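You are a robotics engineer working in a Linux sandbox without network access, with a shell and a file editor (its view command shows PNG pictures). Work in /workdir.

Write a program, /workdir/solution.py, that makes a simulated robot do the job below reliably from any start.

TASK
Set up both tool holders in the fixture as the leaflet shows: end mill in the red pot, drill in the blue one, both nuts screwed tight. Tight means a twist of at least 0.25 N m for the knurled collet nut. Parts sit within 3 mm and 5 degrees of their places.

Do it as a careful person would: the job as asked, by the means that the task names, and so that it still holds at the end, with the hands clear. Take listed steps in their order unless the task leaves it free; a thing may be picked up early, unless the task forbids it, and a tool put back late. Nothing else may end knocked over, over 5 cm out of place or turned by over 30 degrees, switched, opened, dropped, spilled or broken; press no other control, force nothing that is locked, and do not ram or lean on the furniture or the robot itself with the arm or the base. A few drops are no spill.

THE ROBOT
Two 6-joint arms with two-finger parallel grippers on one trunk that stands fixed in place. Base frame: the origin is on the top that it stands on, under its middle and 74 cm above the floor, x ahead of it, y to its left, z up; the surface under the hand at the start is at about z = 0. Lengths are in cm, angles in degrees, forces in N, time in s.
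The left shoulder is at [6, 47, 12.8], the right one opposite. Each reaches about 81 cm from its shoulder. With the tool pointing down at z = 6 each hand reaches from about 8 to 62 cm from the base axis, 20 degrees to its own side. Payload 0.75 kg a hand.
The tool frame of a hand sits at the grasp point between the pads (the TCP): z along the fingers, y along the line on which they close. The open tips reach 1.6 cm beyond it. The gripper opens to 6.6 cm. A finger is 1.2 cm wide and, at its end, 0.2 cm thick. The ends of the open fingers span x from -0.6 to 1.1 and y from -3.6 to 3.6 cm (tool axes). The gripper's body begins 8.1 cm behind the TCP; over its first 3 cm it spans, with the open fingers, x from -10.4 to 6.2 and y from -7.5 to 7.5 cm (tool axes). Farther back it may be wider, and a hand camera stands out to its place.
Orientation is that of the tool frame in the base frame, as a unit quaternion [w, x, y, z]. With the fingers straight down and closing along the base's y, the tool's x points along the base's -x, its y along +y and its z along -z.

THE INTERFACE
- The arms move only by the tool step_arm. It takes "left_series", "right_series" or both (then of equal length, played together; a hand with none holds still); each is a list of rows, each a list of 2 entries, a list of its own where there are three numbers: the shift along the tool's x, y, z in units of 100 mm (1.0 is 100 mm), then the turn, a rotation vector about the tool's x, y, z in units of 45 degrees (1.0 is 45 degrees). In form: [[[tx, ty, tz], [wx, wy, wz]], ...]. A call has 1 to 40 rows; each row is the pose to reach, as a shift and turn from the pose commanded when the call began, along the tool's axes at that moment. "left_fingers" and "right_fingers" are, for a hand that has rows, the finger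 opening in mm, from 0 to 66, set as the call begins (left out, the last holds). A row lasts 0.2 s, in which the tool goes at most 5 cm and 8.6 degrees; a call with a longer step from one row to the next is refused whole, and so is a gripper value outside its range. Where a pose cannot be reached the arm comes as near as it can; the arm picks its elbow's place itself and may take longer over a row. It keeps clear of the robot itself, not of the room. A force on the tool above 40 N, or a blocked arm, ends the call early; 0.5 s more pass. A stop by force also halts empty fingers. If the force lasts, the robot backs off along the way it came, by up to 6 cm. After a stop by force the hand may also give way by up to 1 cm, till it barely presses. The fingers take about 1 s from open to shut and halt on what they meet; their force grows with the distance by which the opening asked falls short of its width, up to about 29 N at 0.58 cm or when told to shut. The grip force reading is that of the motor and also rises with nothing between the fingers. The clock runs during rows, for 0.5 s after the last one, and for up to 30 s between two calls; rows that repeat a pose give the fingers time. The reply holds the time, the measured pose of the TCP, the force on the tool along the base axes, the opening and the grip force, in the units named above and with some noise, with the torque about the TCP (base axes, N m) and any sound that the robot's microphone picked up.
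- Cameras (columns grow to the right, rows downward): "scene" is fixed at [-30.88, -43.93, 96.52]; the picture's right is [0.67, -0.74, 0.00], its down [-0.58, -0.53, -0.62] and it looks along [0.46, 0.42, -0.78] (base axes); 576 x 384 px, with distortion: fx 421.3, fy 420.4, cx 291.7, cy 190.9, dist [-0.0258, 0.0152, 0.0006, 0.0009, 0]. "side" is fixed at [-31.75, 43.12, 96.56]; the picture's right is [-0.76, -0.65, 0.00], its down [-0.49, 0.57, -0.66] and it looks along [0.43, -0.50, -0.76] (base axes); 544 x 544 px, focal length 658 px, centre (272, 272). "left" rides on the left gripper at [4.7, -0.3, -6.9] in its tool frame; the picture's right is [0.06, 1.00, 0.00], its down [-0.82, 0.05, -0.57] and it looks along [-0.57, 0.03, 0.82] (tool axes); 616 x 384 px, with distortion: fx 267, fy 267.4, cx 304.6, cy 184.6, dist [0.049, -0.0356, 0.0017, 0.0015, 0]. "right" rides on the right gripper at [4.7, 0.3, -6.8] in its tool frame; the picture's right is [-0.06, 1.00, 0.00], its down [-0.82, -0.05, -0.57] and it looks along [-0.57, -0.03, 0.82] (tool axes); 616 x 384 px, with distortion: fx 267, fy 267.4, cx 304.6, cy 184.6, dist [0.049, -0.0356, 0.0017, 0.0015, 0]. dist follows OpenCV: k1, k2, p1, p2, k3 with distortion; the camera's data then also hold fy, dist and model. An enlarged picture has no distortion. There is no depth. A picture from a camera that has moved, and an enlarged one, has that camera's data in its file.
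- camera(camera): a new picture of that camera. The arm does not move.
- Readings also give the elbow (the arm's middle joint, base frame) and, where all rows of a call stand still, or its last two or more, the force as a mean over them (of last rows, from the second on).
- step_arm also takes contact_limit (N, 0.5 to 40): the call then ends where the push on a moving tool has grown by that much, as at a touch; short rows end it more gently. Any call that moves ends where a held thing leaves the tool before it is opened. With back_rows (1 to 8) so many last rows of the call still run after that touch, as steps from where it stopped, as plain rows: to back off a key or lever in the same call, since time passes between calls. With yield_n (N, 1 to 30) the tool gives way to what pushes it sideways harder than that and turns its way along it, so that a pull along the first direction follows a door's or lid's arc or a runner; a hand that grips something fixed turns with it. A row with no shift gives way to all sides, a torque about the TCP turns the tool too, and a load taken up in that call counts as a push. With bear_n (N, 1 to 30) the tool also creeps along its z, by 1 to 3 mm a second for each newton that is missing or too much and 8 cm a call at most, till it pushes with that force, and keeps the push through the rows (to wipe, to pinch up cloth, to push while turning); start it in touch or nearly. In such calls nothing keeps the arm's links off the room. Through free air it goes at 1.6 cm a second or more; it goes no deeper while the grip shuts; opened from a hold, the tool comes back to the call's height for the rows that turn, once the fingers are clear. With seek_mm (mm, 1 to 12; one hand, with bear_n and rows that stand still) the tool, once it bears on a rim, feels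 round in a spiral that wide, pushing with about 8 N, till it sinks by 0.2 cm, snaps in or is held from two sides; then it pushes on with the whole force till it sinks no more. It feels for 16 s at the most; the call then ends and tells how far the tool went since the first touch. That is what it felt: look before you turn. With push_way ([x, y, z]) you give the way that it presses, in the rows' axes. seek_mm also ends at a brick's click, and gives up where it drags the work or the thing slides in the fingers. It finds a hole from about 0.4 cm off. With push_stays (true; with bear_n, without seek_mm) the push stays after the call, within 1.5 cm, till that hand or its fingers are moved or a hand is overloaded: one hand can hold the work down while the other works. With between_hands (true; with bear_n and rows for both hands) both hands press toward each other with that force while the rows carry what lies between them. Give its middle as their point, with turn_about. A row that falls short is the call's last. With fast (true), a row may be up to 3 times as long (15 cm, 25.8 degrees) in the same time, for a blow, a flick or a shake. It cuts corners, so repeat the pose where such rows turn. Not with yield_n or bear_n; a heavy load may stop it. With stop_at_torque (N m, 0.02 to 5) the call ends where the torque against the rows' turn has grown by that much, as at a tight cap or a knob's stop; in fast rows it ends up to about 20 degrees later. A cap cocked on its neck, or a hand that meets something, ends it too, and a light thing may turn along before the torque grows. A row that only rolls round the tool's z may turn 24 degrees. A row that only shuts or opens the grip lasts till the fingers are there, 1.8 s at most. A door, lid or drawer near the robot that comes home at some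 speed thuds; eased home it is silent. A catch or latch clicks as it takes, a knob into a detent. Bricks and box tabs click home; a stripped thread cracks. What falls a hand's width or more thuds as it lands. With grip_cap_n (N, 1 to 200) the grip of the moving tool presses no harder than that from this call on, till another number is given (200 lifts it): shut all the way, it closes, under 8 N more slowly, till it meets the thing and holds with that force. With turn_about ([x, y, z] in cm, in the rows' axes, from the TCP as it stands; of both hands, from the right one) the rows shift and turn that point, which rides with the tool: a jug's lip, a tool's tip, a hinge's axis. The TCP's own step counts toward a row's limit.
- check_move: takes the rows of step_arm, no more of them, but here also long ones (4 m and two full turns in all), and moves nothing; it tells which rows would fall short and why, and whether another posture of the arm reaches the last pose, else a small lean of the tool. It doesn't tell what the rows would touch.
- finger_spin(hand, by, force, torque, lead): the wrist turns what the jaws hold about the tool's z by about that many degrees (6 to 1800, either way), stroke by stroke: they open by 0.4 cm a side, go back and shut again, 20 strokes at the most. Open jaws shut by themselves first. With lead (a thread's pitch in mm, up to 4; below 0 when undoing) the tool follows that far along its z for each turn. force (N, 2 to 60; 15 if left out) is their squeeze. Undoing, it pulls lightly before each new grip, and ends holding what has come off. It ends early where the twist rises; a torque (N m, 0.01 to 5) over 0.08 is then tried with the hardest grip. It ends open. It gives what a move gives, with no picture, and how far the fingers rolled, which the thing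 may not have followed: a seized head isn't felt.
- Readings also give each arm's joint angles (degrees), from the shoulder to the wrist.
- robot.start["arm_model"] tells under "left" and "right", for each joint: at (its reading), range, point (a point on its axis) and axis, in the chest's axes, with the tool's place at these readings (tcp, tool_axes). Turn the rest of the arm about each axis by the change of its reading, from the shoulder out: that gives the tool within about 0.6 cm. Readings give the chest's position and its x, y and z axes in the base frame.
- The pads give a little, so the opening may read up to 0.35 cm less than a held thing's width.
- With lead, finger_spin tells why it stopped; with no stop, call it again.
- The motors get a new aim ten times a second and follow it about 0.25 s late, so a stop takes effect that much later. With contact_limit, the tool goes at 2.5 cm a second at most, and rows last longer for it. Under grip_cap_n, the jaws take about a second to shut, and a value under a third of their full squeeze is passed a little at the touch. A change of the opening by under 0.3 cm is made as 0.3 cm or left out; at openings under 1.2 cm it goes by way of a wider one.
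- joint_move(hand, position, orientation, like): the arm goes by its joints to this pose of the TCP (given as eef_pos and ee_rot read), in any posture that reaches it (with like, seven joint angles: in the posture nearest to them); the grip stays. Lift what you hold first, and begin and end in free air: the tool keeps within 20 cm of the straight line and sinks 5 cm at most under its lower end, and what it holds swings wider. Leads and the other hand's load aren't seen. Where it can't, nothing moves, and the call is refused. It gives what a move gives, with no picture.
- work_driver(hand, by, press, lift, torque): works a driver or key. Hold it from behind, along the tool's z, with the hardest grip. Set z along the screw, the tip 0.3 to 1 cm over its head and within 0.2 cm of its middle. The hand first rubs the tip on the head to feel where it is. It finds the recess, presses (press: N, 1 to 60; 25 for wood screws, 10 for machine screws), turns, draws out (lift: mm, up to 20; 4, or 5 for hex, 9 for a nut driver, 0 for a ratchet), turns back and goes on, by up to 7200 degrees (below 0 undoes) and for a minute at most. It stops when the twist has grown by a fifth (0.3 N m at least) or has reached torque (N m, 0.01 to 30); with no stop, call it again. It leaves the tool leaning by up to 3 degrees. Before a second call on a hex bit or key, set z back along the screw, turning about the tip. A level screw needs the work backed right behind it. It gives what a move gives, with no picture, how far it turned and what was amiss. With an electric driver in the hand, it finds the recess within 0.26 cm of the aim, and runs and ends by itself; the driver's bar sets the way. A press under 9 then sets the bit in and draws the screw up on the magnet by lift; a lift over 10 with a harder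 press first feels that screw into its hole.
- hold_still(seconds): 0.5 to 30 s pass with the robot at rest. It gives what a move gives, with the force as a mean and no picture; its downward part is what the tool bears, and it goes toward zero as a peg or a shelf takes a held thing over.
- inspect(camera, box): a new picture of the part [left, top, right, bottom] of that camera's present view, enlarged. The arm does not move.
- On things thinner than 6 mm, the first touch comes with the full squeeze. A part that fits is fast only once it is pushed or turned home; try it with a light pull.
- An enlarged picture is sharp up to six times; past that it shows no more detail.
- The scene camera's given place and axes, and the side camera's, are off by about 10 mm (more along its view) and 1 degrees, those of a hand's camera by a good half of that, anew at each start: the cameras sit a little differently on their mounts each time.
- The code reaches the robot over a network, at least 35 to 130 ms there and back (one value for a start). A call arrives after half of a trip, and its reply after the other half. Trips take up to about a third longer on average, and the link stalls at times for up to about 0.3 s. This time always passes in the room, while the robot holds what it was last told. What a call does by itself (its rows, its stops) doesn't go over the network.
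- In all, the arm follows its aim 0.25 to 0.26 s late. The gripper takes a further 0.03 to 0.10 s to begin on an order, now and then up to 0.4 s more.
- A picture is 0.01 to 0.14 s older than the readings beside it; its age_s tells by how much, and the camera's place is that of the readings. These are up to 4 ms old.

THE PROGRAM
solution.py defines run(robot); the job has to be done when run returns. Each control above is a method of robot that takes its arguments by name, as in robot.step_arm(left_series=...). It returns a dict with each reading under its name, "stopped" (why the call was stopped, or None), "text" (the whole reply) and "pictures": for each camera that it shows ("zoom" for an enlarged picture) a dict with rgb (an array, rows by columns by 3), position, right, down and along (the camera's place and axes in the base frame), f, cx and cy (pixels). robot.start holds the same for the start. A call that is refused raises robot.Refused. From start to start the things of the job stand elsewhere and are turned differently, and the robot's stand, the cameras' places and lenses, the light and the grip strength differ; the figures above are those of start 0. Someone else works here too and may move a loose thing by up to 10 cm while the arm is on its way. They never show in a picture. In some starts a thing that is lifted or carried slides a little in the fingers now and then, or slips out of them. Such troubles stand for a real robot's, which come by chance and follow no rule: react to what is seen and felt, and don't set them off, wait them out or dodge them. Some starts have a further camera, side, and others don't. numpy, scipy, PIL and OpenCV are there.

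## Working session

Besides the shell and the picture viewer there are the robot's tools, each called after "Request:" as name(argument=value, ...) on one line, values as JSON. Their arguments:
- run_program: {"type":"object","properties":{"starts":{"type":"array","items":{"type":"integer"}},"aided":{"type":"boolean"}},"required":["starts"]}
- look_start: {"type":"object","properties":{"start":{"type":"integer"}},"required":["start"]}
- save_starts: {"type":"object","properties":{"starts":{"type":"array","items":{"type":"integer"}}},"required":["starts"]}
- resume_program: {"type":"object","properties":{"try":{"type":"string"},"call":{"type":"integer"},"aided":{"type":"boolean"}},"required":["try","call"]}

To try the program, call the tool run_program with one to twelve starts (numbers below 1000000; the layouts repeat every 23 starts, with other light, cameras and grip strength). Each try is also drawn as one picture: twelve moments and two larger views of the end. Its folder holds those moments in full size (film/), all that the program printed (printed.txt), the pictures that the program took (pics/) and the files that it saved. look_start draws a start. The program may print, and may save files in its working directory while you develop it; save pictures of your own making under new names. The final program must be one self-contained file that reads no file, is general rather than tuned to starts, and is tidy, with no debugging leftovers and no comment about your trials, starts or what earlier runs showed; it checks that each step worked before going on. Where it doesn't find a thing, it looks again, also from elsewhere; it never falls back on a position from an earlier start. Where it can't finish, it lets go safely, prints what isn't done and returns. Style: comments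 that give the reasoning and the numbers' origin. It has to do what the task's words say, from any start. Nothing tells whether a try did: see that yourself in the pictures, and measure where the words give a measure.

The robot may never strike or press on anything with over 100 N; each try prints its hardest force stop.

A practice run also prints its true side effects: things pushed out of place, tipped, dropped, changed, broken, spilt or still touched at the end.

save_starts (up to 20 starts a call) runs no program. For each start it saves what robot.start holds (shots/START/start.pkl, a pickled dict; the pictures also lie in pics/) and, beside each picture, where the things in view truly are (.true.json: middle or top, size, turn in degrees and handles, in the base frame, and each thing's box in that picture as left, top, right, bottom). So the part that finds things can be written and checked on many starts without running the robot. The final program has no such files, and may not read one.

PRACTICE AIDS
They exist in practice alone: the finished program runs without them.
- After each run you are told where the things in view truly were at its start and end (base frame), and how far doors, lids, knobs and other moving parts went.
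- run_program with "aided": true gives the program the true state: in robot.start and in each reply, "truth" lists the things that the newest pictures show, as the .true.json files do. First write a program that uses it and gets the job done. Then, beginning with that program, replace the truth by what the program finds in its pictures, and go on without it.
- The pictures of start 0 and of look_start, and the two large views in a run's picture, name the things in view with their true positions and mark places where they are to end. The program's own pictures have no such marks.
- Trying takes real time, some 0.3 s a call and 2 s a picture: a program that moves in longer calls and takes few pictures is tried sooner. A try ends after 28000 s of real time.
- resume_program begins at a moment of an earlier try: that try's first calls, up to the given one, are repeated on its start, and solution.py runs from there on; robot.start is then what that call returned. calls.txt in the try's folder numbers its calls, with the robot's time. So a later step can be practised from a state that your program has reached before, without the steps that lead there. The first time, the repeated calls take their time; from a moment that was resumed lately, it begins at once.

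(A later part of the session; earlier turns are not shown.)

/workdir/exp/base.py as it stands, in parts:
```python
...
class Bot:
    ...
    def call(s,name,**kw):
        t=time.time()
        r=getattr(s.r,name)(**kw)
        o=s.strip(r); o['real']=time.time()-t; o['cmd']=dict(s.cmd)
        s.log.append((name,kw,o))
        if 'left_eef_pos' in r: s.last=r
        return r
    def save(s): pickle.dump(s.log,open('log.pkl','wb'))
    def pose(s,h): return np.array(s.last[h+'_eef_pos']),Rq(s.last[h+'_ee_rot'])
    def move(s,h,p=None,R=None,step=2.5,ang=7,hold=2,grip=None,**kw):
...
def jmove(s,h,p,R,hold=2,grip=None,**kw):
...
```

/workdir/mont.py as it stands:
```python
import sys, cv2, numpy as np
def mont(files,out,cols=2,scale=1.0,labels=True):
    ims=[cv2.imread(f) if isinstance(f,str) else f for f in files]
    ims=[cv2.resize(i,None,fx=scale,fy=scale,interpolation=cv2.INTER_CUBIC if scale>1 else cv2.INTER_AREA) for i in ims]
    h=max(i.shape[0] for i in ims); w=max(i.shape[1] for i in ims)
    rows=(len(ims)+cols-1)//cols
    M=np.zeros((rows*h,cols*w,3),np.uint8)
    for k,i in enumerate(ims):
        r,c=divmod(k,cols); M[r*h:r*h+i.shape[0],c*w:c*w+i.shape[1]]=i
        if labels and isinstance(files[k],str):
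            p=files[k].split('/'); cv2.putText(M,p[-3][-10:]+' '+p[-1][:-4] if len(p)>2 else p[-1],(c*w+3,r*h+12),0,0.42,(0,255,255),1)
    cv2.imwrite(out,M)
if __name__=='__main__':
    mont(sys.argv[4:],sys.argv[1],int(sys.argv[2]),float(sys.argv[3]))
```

View /workdir/v/a.png

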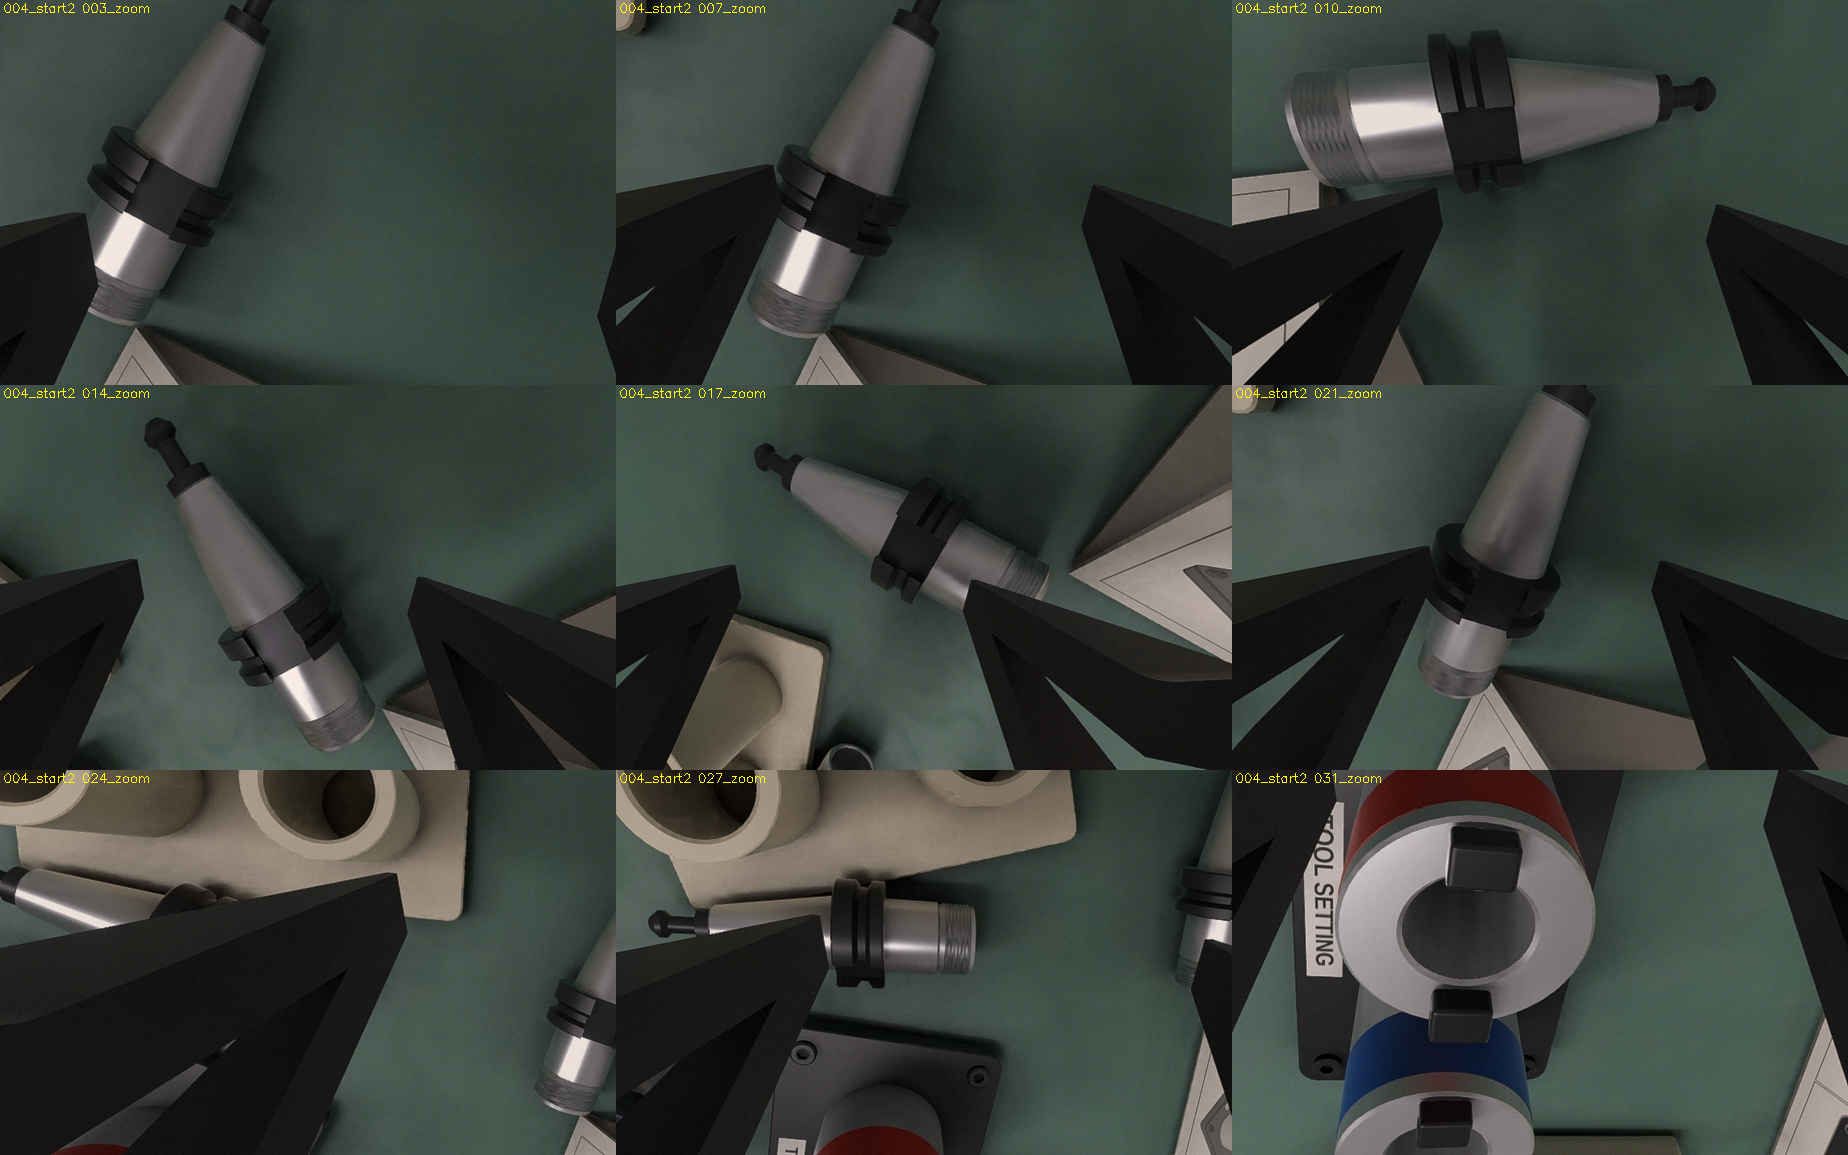

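View /workdir/v/b.png

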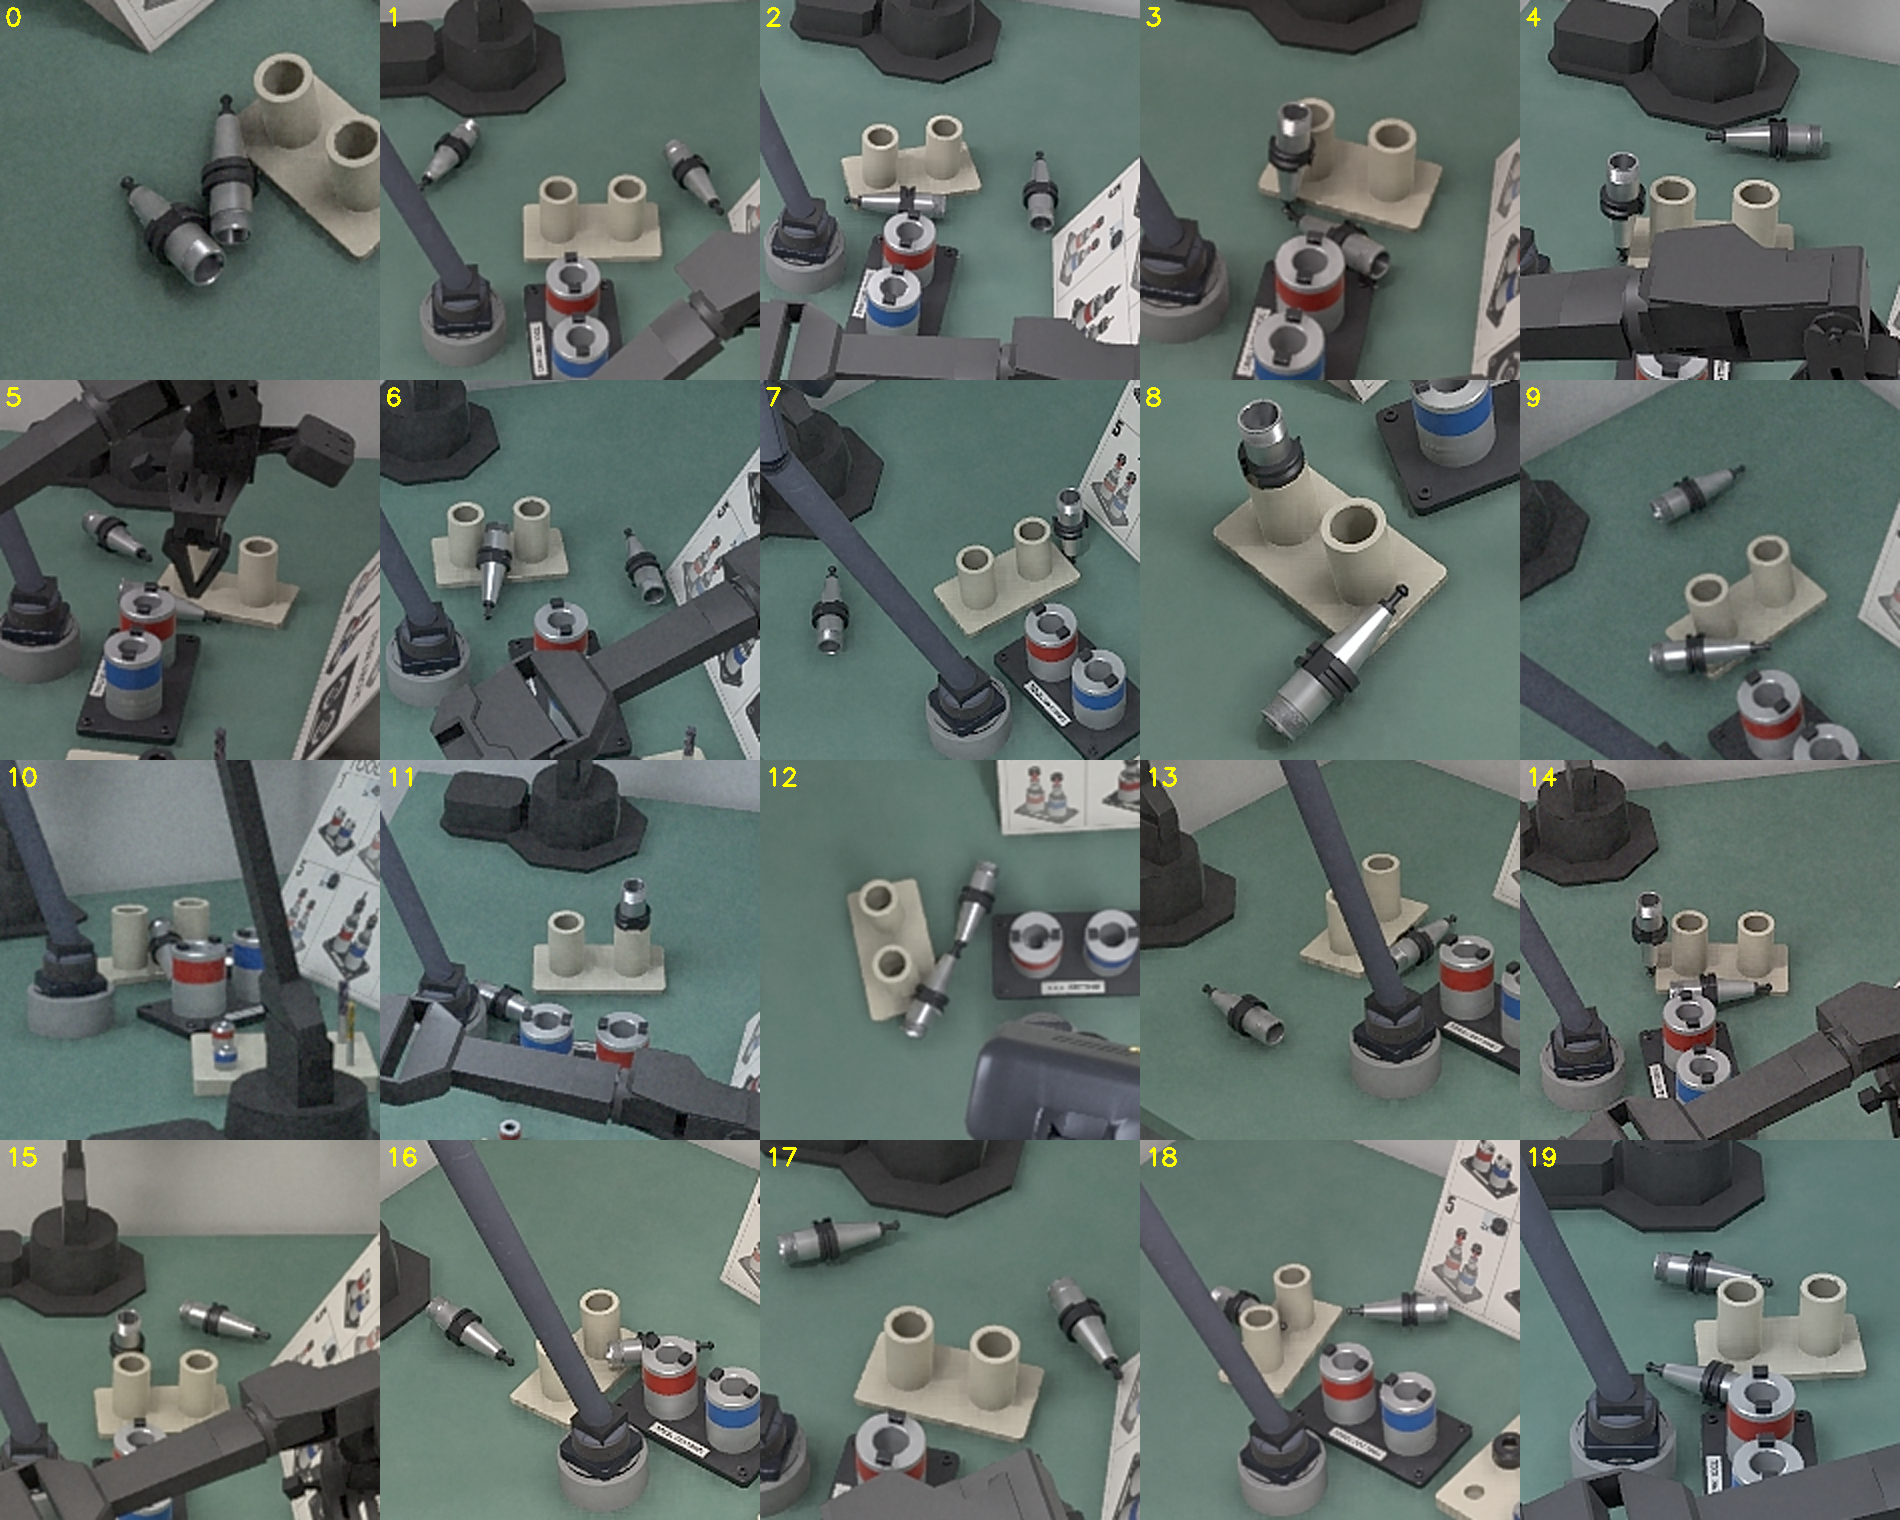

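```bash
cd /workdir && cat > exp/px.py <<'E'
import sys,json,numpy as np
def plane(path,u,v,z):
    j=json.load(open(path)); d=np.array(j['right'])*(u-j['cx'])/j['f']+np.array(j['down'])*(v-j['cy'])/j['f']+j['along']
    p=np.array(j['position']); return p+d*(z-p[2])/d[2]
E
python3 - <<'E'
import sys; sys.path.append('/workdir/exp')
from px import *
import cv2
s=17
t=json.load(open(f'/workdir/shots/{s}/pics/000_side.true.json'))['things']
for x in t: print(x)
B=np.array([x['box'] for x in t if x['name'] in('tool holder','taper stand')]); 
c=((B[:,:2].min(0)+B[:,2:].max(0))/2).astype(int); c=np.clip(c,95,544-95)
f=f'/workdir/shots/{s}/pics/000_side.json'
for (u,v) in [(1065,1285),(1122,1378),(780,1250),(898,1226)]:
    print(plane(f,(u-760)/2+c[0]-95,(v-1140)/2+c[1]-95,2.2))
import pickle
st=pickle.load(open(f'/workdir/shots/{s}/start.pkl','rb')); print({k:v for k,v in st.items() if k not in('pictures','text','arm_model')})
E
```

```text
{'name': 'tightening fixture', 'centre': [13.0, -4.0, 5.0], 'size': [20.0, 11.0, 10.0], 'yaw': -90.0, 'tilt': 0, 'foot_top_z': [0.0, 10.0], 'box': [229, 243, 304, 358]}
{'name': 'tool holder', 'centre': [0.4, 29.8, 2.1], 'size': [4.3, 4.6, 12.9], 'yaw': -148.0, 'tilt': 90, 'foot_top_z': [0.0, 4.3], 'box': [213, 147, 274, 171]}
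{'name': 'red collet', 'centre': [27.3, -32.9, 1.7], 'size': [2.4, 2.4, 3.4], 'yaw': 156.0, 'tilt': 0, 'foot_top_z': [0.0, 3.4], 'box': [300, 458, 316, 479]}
{'name': 'end mill', 'centre': [18.8, -20.7, 4.9], 'size': [1.2, 1.2, 8.3], 'yaw': -75.0, 'tilt': 0, 'foot_top_z': [0.8, 9.1], 'box': [270, 366, 277, 393]}
{'name': 'tool holder', 'centre': [27.9, 22.9, 2.1], 'size': [4.3, 4.6, 12.9], 'yaw': -50.0, 'tilt': 90, 'foot_top_z': [0.0, 4.3], 'box': [348, 177, 386, 229]}
{'name': 'blue collet', 'centre': [8.1, -30.9, 2.5], 'size': [2.4, 2.4, 3.4], 'yaw': -75.0, 'tilt': 0, 'foot_top_z': [0.8, 4.2], 'box': [186, 418, 202, 437]}
{'name': 'twist drill', 'centre': [20.6, -27.4, 4.9], 'size': [0.8, 0.8, 8.2], 'yaw': -75.0, 'tilt': 0, 'foot_top_z': [0.8, 9.0], 'box': [272, 408, 277, 431]}
{'name': 'knurled collet nut', 'centre': [12.6, -22.4, 3.3], 'size': [4.1, 4.1, 2.4], 'yaw': -75.0, 'tilt': 0, 'foot_top_z': [2.1, 4.5], 'box': [222, 373, 248, 401]}
{'name': 'knurled collet nut', 'centre': [14.5, -29.1, 3.3], 'size': [4.1, 4.1, 2.4], 'yaw': -75.0, 'tilt': 0, 'foot_top_z': [2.1, 4.5], 'box': [222, 412, 248, 441]}
{'name': 'collet board', 'centre': [13.2, -25.9, 1.2], 'size': [13.5, 19.0, 2.4], 'yaw': -75.0, 'tilt': 0, 'foot_top_z': [0.0, 2.5], 'box': [174, 371, 292, 454]}
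{'name': 'taper stand', 'centre': [15.6, 14.1, 4.3], 'size': [9.0, 17.0, 8.7], 'yaw': -94.0, 'tilt': 0, 'foot_top_z': [0.0, 8.7], 'box': [251, 192, 346, 261]}
[24.96807323 29.79544456  2.2       ]
[32.48010189 19.06669797  2.2       ]
[-4.70565818 27.59565241  2.2       ]
[ 6.40617964 33.88628506  2.2       ]
{'stopped': None, 'time': 0.0, 'left_eef_pos': [39.46, 47.04, 20.41], 'left_ee_rot': [-0.009, -0.002, 1.0, -0.001], 'left_ft_force': [1.3, -0.7, 0.5], 'left_moment': [-0.02, 0.03, -0.02], 'left_grip_width': 6.6, 'left_grasp_force': 0.1, 'left_joint angles': [-0.2, -3.8, 0.0, 99.1, 0.1, 85.8, 0.1], 'left_elbow': [9.99, 47.01, 43.1], 'right_eef_pos': [28.69, -35.06, 36.22], 'right_ee_rot': [-0.004, 0.0, 1.0, -0.002], 'right_ft_force': [0.3, 0.3, 0.1], 'right_moment': [0.01, -0.01, 0.0], 'right_grip_width': 6.6, 'right_grasp_force': 0.0, 'right_joint angles': [27.8, -13.7, 0.0, 78.3, 0.0, 115.8, 27.8], 'right_elbow': [4.79, -47.59, 43.39], 'chest position': [0.0, -0.01, 12.81], 'chest axes': [[1.0, -0.0004, 0.0], [0.0004, 1.0, 0.0], [0.0, 0.0, 1.0]]}
```

```bash
cd /workdir && cat exp/base.py - > solution.py <<'E'
def go(b,h,p,R,n=2,**kw):
    p=np.array(p,float); pm,Rm=b.pose(h); off=b.cmd[h][0]-pm
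    b.move(h,p+off,R,**kw)
    for i in range(n):
        e=p-b.pose(h)[0]
        if np.linalg.norm(e)<.15: break
        b.move(h,b.cmd[h][0]+e,R)
def tr(r):
    return [(t['centre'],t['tilt'],t['yaw']) for t in r.get('truth',[]) if t['name']=='tool holder']
def run(robot):
    b=Bot(robot); h='left'
    a=np.array([.574,-.819,0]); g=np.array([27.9,22.9,2.1])-5.0*a
    R=np.array([-a,np.cross([0,0,-1],-a),[0,0,-1]]).T
    b.jmove(h,g+[0,0,12],R)
    b.call('camera',camera='left')
    go(b,h,g+[0,0,4],R); b.call('camera',camera='left')
    go(b,h,g+[0,0,0.6],R); b.call('camera',camera='left')
    b.move(h,grip=0,hold=5); b.call('camera',camera='left')
    b.move(h,b.cmd[h][0]+[0,0,20],step=1.5)
    b.call('camera',camera='left'); r=b.call('inspect',camera='side',box=[280,80,440,240]); print(tr(r))
    for cap in (20,15,11,8,6,4):
        b.move(h,grip=0,hold=8,grip_cap_n=cap)
        b.call('camera',camera='left'); r=b.call('inspect',camera='side',box=[280,80,440,240]); print(cap,tr(r))
    b.save()
E
```

```text
(no output)
```

Request:
run_program(starts=[17], aided=true)

```text
start 17: the program ran to its end; ended at 28 s after 30 calls; force stops 0; side effects: none; picture: runs/006_start17/film.png
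truly, at the start (base frame, cm): tightening fixture middle [13.0, -4.0, 5.0], turned -90.0 degrees; tool holder middle [0.4, 29.8, 2.1], turned -148.0 degrees; red collet middle [27.3, -32.9, 1.7], turned 156.0 degrees; end mill middle [18.8, -20.7, 4.9], turned -75.0 degrees; tool holder middle [27.9, 22.9, 2.1], turned -50.0 degrees; blue collet middle [8.1, -30.9, 2.5], turned -75.0 degrees; twist drill middle [20.6, -27.4, 4.9], turned -75.0 degrees; knurled collet nut middle [12.6, -22.4, 3.3], turned -75.0 degrees; knurled collet nut middle [14.5, -29.1, 3.3], turned -75.0 degrees; collet board middle [13.2, -25.9, 1.2], turned -75.0 degrees; taper stand middle [15.6, 14.1, 4.3], turned -94.0 degrees
truly, at the end (base frame, cm): tightening fixture middle [13.0, -4.0, 5.0], turned -90.0 degrees; tool holder middle [0.4, 29.8, 2.1], turned -148.0 degrees; red collet middle [27.3, -32.9, 1.7], turned 156.0 degrees; end mill middle [18.8, -20.7, 4.9], turned -75.0 degrees; tool holder middle [26.0, 21.5, 2.0], turned -120.0 degrees; blue collet middle [8.1, -30.9, 2.5], turned -75.0 degrees; twist drill middle [20.6, -27.4, 4.9], turned -75.0 degrees; knurled collet nut middle [12.6, -22.4, 3.3], turned -75.0 degrees; knurled collet nut middle [14.5, -29.1, 3.3], turned -75.0 degrees; taper stand middle [15.6, 14.1, 4.3], turned -94.0 degrees; tool set leaflet middle [42.3, 0.0, 13.3], turned -87.0 degrees; collet board middle [13.2, -25.9, 1.2], turned -75.0 degrees
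e [] t 4.8 1.4
4 left cmd [24.8  26.98  5.75] err [ 0.25 -0.09  0.25] [-0.07 -0.87  0.21] F [0.3, -2.7, 4.5] M [0.15, 0.22, 0.05] w 6.6 0.1 q [47.0, -5.7, 0.0, 130.8, -0.8, 54.3, -7.4] None [] t 5.9 0.9
6 left cmd [24.78 27.09  2.45] err [ 0.31 -0.12  0.38] [-0.07 -0.87  0.21] F [0.2, -1.8, 4.2] M [0.15, 0.23, 0.06] w 6.6 0.0 q [46.8, -1.4, 0.0, 133.5, -0.8, 47.3, -7.4] None [] t 7.3 1.1
8 left cmd [24.78 27.09  2.45] err [ 0.3  -0.09  0.34] [-0.01 -0.77  0.05] F [-0.6, -1.4, 5.7] M [-0.03, 0.05, -0.05] w 3.08 32.9 q [46.8, -1.3, 0.0, 133.6, -0.8, 47.2, -7.7] None [] t 9.7 4.1
10 left cmd [24.78 27.09 22.45] err [ 0.17  0.07 -1.24] [2.22 1.04 0.31] F [1.1, -0.2, -11.6] M [-0.02, -0.12, 0.0] w 3.08 33.3 q [46.8, -14.3, 0.0, 108.5, -0.7, 88.2, -7.8] None [] t 13.5 5.9
[([0.4, 29.8, 2.1], 90, -148.0), ([27.3, 24.0, 17.0], 51, -55.0)]
13 left cmd [24.78 27.09 22.45] err [ 0.16  0.   -1.13] [2.11 0.84 0.21] F [1.1, -1.6, -9.6] M [-0.1, -0.03, 0.01] w 3.08 20.0 q [47.1, -14.4, 0.0, 108.4, -0.8, 88.2, -7.8] None [] t 16.0 3.6
20 [([0.4, 29.8, 2.1], 90, -148.0), ([25.7, 26.2, 15.1], 13, -55.0)]
16 left cmd [24.78 27.09 22.45] err [ 0.14 -0.04 -1.05] [1.86 0.84 0.21] F [2.2, 0.1, -10.4] M [-0.14, -0.05, 0.0] w 3.08 16.5 q [47.1, -14.5, 0.0, 108.3, -0.7, 88.2, -7.8] None [] t 18.5 3.2
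15 [([0.4, 29.8, 2.1], 90, -148.0), ([25.7, 26.1, 15.2], 13, -55.0)]
19 left cmd [24.78 27.09 22.45] err [ 0.14 -0.06 -1.  ] [1.91 0.69 0.21] F [3.6, -1.6, -8.0] M [-0.14, -0.02, -0.02] w 3.08 9.8 q [47.1, -14.6, 0.0, 108.2, -0.8, 88.2, -7.8] None [] t 20.9 2.7
11 [([0.4, 29.8, 2.1], 90, -148.0), ([25.5, 26.4, 15.1], 9, -55.0)]
22 left cmd [24.78 27.09 22.45] err [ 0.13 -0.06 -0.95] [1.91 0.69 0.05] F [4.2, -1.8, -6.9] M [-0.09, -0.07, -0.04] w 3.08 10.3 q [47.1, -14.6, 0.0, 108.2, -0.8, 88.3, -7.8] None [] t 23.4 2.9
8 [([0.4, 29.8, 2.1], 90, -148.0), ([25.5, 26.4, 15.2], 9, -55.0)]
25 left cmd [24.78 27.09 22.45] err [ 0.14 -0.04 -0.89] [1.8  0.48 0.05] F [3.7, -3.6, -5.8] M [-0.01, 0.04, 0.0] w 3.09 6.2 q [47.1, -14.7, 0.0, 108.2, -0.8, 88.3, -7.8] None [] t 25.9 3.6
6 [([0.4, 29.8, 2.1], 90, -148.0), ([25.2, 26.9, 15.0], 3, -55.0)]
28 left cmd [24.78 27.09 22.45] err [ 0.05 -0.01 -0.64] [1.24 0.39 0.21] F [-0.3, 0.2, 0.7] M [0.12, 0.13, -0.01] w 1.79 0.1 q [47.1, -15.2, 0.0, 108.2, -0.6, 88.2, -7.8] stopped in row 4 (left hand): the held thing left the tool; the commanded pose is now the measured one [] t 27.6 1.8
4 [([0.4, 29.8, 2.1], 90, -148.0), ([26.2, 21.5, 2.0], 76, -128.0)]
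```

```bash
cd /workdir && ls runs/006_start17/pics && python3 mont.py v/a.png 4 0.75 $(ls runs/006_start17/pics/*.png | grep -v 000_)
```

```text
000_left.json
000_left.png
000_right.json
000_right.png
000_scene.json
000_scene.png
000_side.json
000_side.png
002_left.json
002_left.png
006_left.json
006_left.png
008_left.json
008_left.png
010_left.json
010_left.png
013_left.json
013_left.png
014_zoom.json
014_zoom.png
016_left.json
016_left.png
017_zoom.json
017_zoom.png
019_left.json
019_left.png
020_zoom.json
020_zoom.png
023_left.json
023_left.png
024_zoom.json
024_zoom.png
026_left.json
026_left.png
027_zoom.json
027_zoom.png
030_left.json
030_left.png
031_zoom.json
031_zoom.png
033_left.json
033_left.png
034_zoom.json
034_zoom.png
```

View /workdir/v/a.png

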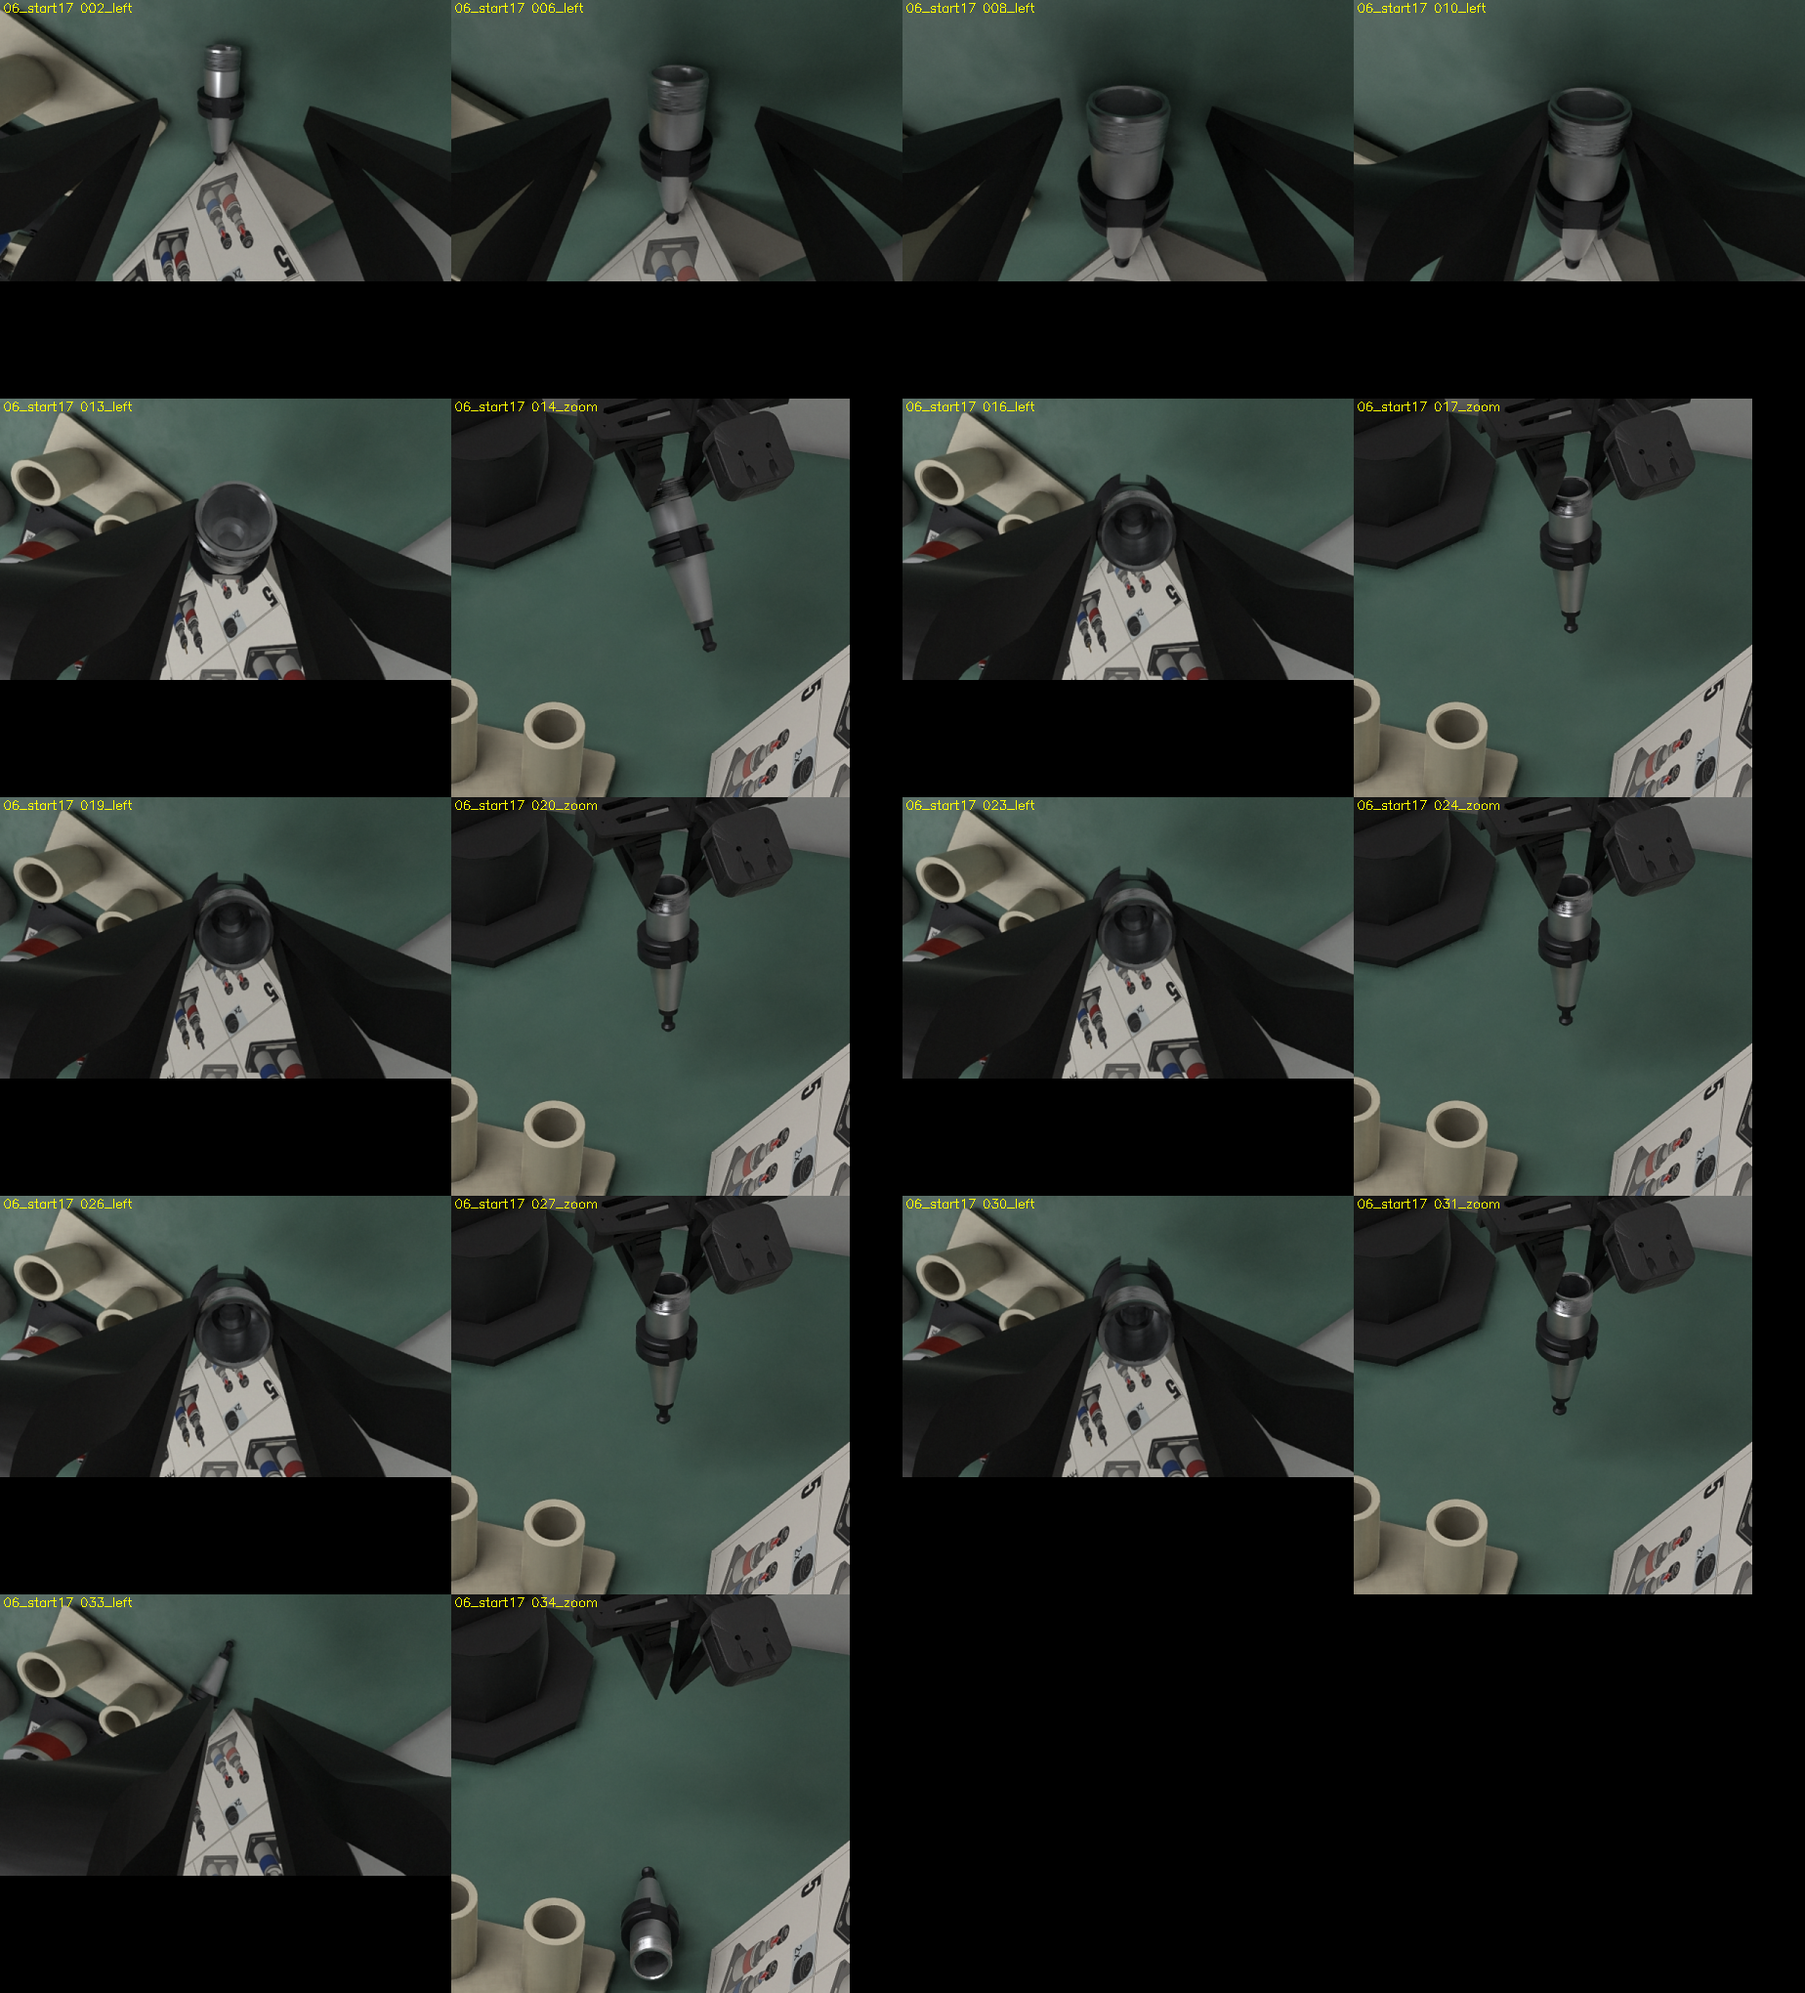

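```bash
cd /workdir
python3 - <<'E'
import json,numpy as np,pickle
for s in range(20):
    T={}
    for c in('side','scene'):
        for x in json.load(open(f'/workdir/shots/{s}/pics/000_{c}.true.json'))['things']: T[x['name']]=x
    f=T['tightening fixture']; a=np.radians(f['yaw']); P=[np.array(f['centre'][:2])+k*4.5*np.array([np.cos(a),np.sin(a)]) for k in(-1,1)]
    print(s,f['yaw'],'L',[round(np.hypot(*(p-[6,47])),1) for p in P],'R',[round(np.hypot(*(p-[6,-47])),1) for p in P],'leaf',T.get('tool set leaflet',{}).get('centre'),T.get('tool set leaflet',{}).get('yaw'), 'col',[T[k]['centre'] for k in('red collet','blue collet') if k in T])
L=pickle.load(open('/workdir/runs/004_start2/log.pkl','rb'))
for n,kw,o in L:
    if o.get('stopped'): print(n,o['stopped'],o['left_joint angles'],o['left_elbow'],o['left_eef_pos'])
for r in ('003_start0','005_start0','005_start2','005_start7'):
  L=pickle.load(open(f'/workdir/runs/{r}/log.pkl','rb'))
  for n,kw,o in L:
    if o.get('stopped'): print(r,n,o['stopped'],o['left_joint angles'],o['left_elbow'],o['left_eef_pos'])
E
python3 mont.py v/a.png 3 1 runs/002_start0/pics/00[1-9]_zoom.png runs/003_start0/pics/{005_zoom,011_zoom,013_right}.png
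```

```text
0 0.0 L [np.float64(56.5), np.float64(58.5)] R [np.float64(38.8), np.float64(41.5)] leaf None None col [[9.7, -24.7, 2.5], [10.6, -31.6, 2.5]]
1 -90.0 L [np.float64(47.0), np.float64(55.9)] R [np.float64(48.0), np.float64(39.1)] leaf None None col [[25.0, -30.9, 1.7], [8.4, -31.3, 1.7]]
2 -90.0 L [np.float64(47.0), np.float64(55.9)] R [np.float64(48.0), np.float64(39.1)] leaf [42.4, -8.0, 13.3] -81.0 col [[12.2, -22.9, 2.5], [11.8, -29.9, 2.5]]
3 -90.0 L [np.float64(47.0), np.float64(55.9)] R [np.float64(48.0), np.float64(39.1)] leaf None None col [[28.0, -32.4, 1.7], [10.2, -30.3, 2.5]]
4 104.0 L [np.float64(56.8), np.float64(47.8)] R [np.float64(41.1), np.float64(48.9)] leaf [45.4, -2.7, 13.3] -89.0 col [[7.3, -25.8, 2.5], [9.1, -32.5, 2.5]]
5 -90.0 L [np.float64(47.0), np.float64(55.9)] R [np.float64(48.0), np.float64(39.1)] leaf None None col [[6.8, -24.4, 1.7], [26.3, -33.0, 1.7]]
6 -90.0 L [np.float64(50.2), np.float64(59.1)] R [np.float64(45.7), np.float64(36.9)] leaf [42.7, -8.5, 13.3] -88.0 col [[12.8, -22.6, 2.5], [13.2, -29.5, 2.5]]
7 -90.0 L [np.float64(47.0), np.float64(55.9)] R [np.float64(48.0), np.float64(39.1)] leaf None None col [[9.3, -20.3, 2.5], [12.2, -33.0, 1.7]]
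8 67.0 L [np.float64(54.6), np.float64(47.3)] R [np.float64(41.4), np.float64(50.2)] leaf [39.8, -16.2, 13.3] -85.0 col [[8.1, -22.2, 2.5], [23.9, -32.0, 1.7]]
9 -90.0 L [np.float64(47.0), np.float64(55.9)] R [np.float64(48.0), np.float64(39.1)] leaf [41.5, -12.6, 13.3] -85.0 col [[6.5, -27.7, 1.7], [11.0, -29.0, 2.5]]
10 14.0 L [np.float64(52.3), np.float64(52.2)] R [np.float64(43.0), np.float64(47.5)] leaf None None col [[11.2, -18.1, 2.5], [8.7, -24.6, 2.5]]
11 -177.0 L [np.float64(53.6), np.float64(51.9)] R [np.float64(46.3), np.float64(43.4)] leaf [44.9, -11.8, 13.3] -93.0 col [[12.4, -16.8, 1.7], [4.9, -25.6, 1.1]]
12 -90.0 L [np.float64(47.0), np.float64(55.9)] R [np.float64(48.0), np.float64(39.1)] leaf [40.1, -16.2, 13.3] -88.0 col [[10.5, -22.1, 2.5], [8.3, -28.8, 2.5]]
13 -90.0 L [np.float64(47.1), np.float64(56.0)] R [np.float64(47.9), np.float64(39.0)] leaf [43.0, -7.8, 13.3] -93.0 col [[13.1, -20.1, 2.5], [10.1, -33.0, 1.7]]
14 -90.0 L [np.float64(47.0), np.float64(55.9)] R [np.float64(48.0), np.float64(39.1)] leaf [45.2, -17.6, 13.3] -91.0 col [[9.2, -25.5, 2.5], [10.2, -32.4, 2.5]]
15 -90.0 L [np.float64(47.0), np.float64(55.9)] R [np.float64(48.0), np.float64(39.1)] leaf None None col [[9.9, -24.1, 2.5], [9.1, -31.0, 2.5]]
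16 -90.0 L [np.float64(47.0), np.float64(55.9)] R [np.float64(48.0), np.float64(39.1)] leaf [41.5, -12.7, 13.3] -99.0 col [[6.8, -21.4, 2.5], [6.8, -28.4, 2.5]]
17 -90.0 L [np.float64(47.0), np.float64(55.9)] R [np.float64(48.0), np.float64(39.1)] leaf None None col [[27.3, -32.9, 1.7], [8.1, -30.9, 2.5]]
18 -90.0 L [np.float64(47.0), np.float64(55.9)] R [np.float64(48.0), np.float64(39.1)] leaf [44.5, -13.8, 13.3] -91.0 col [[12.5, -33.0, 1.7], [9.1, -26.9, 2.5]]
19 -90.0 L [np.float64(47.0), np.float64(55.9)] R [np.float64(48.0), np.float64(39.1)] leaf None None col [[8.5, -19.9, 2.5], [7.5, -26.8, 2.5]]
003_start0 step_arm stopped in row 6 (left hand): the arm was blocked (upper arm on something outside); the commanded pose is now the measured one [10.0, -12.7, 0.0, 100.1, 0.2, 94.4, -4.5] [5.19, 47.09, 43.41] [34.12, 42.02, 24.74]
```

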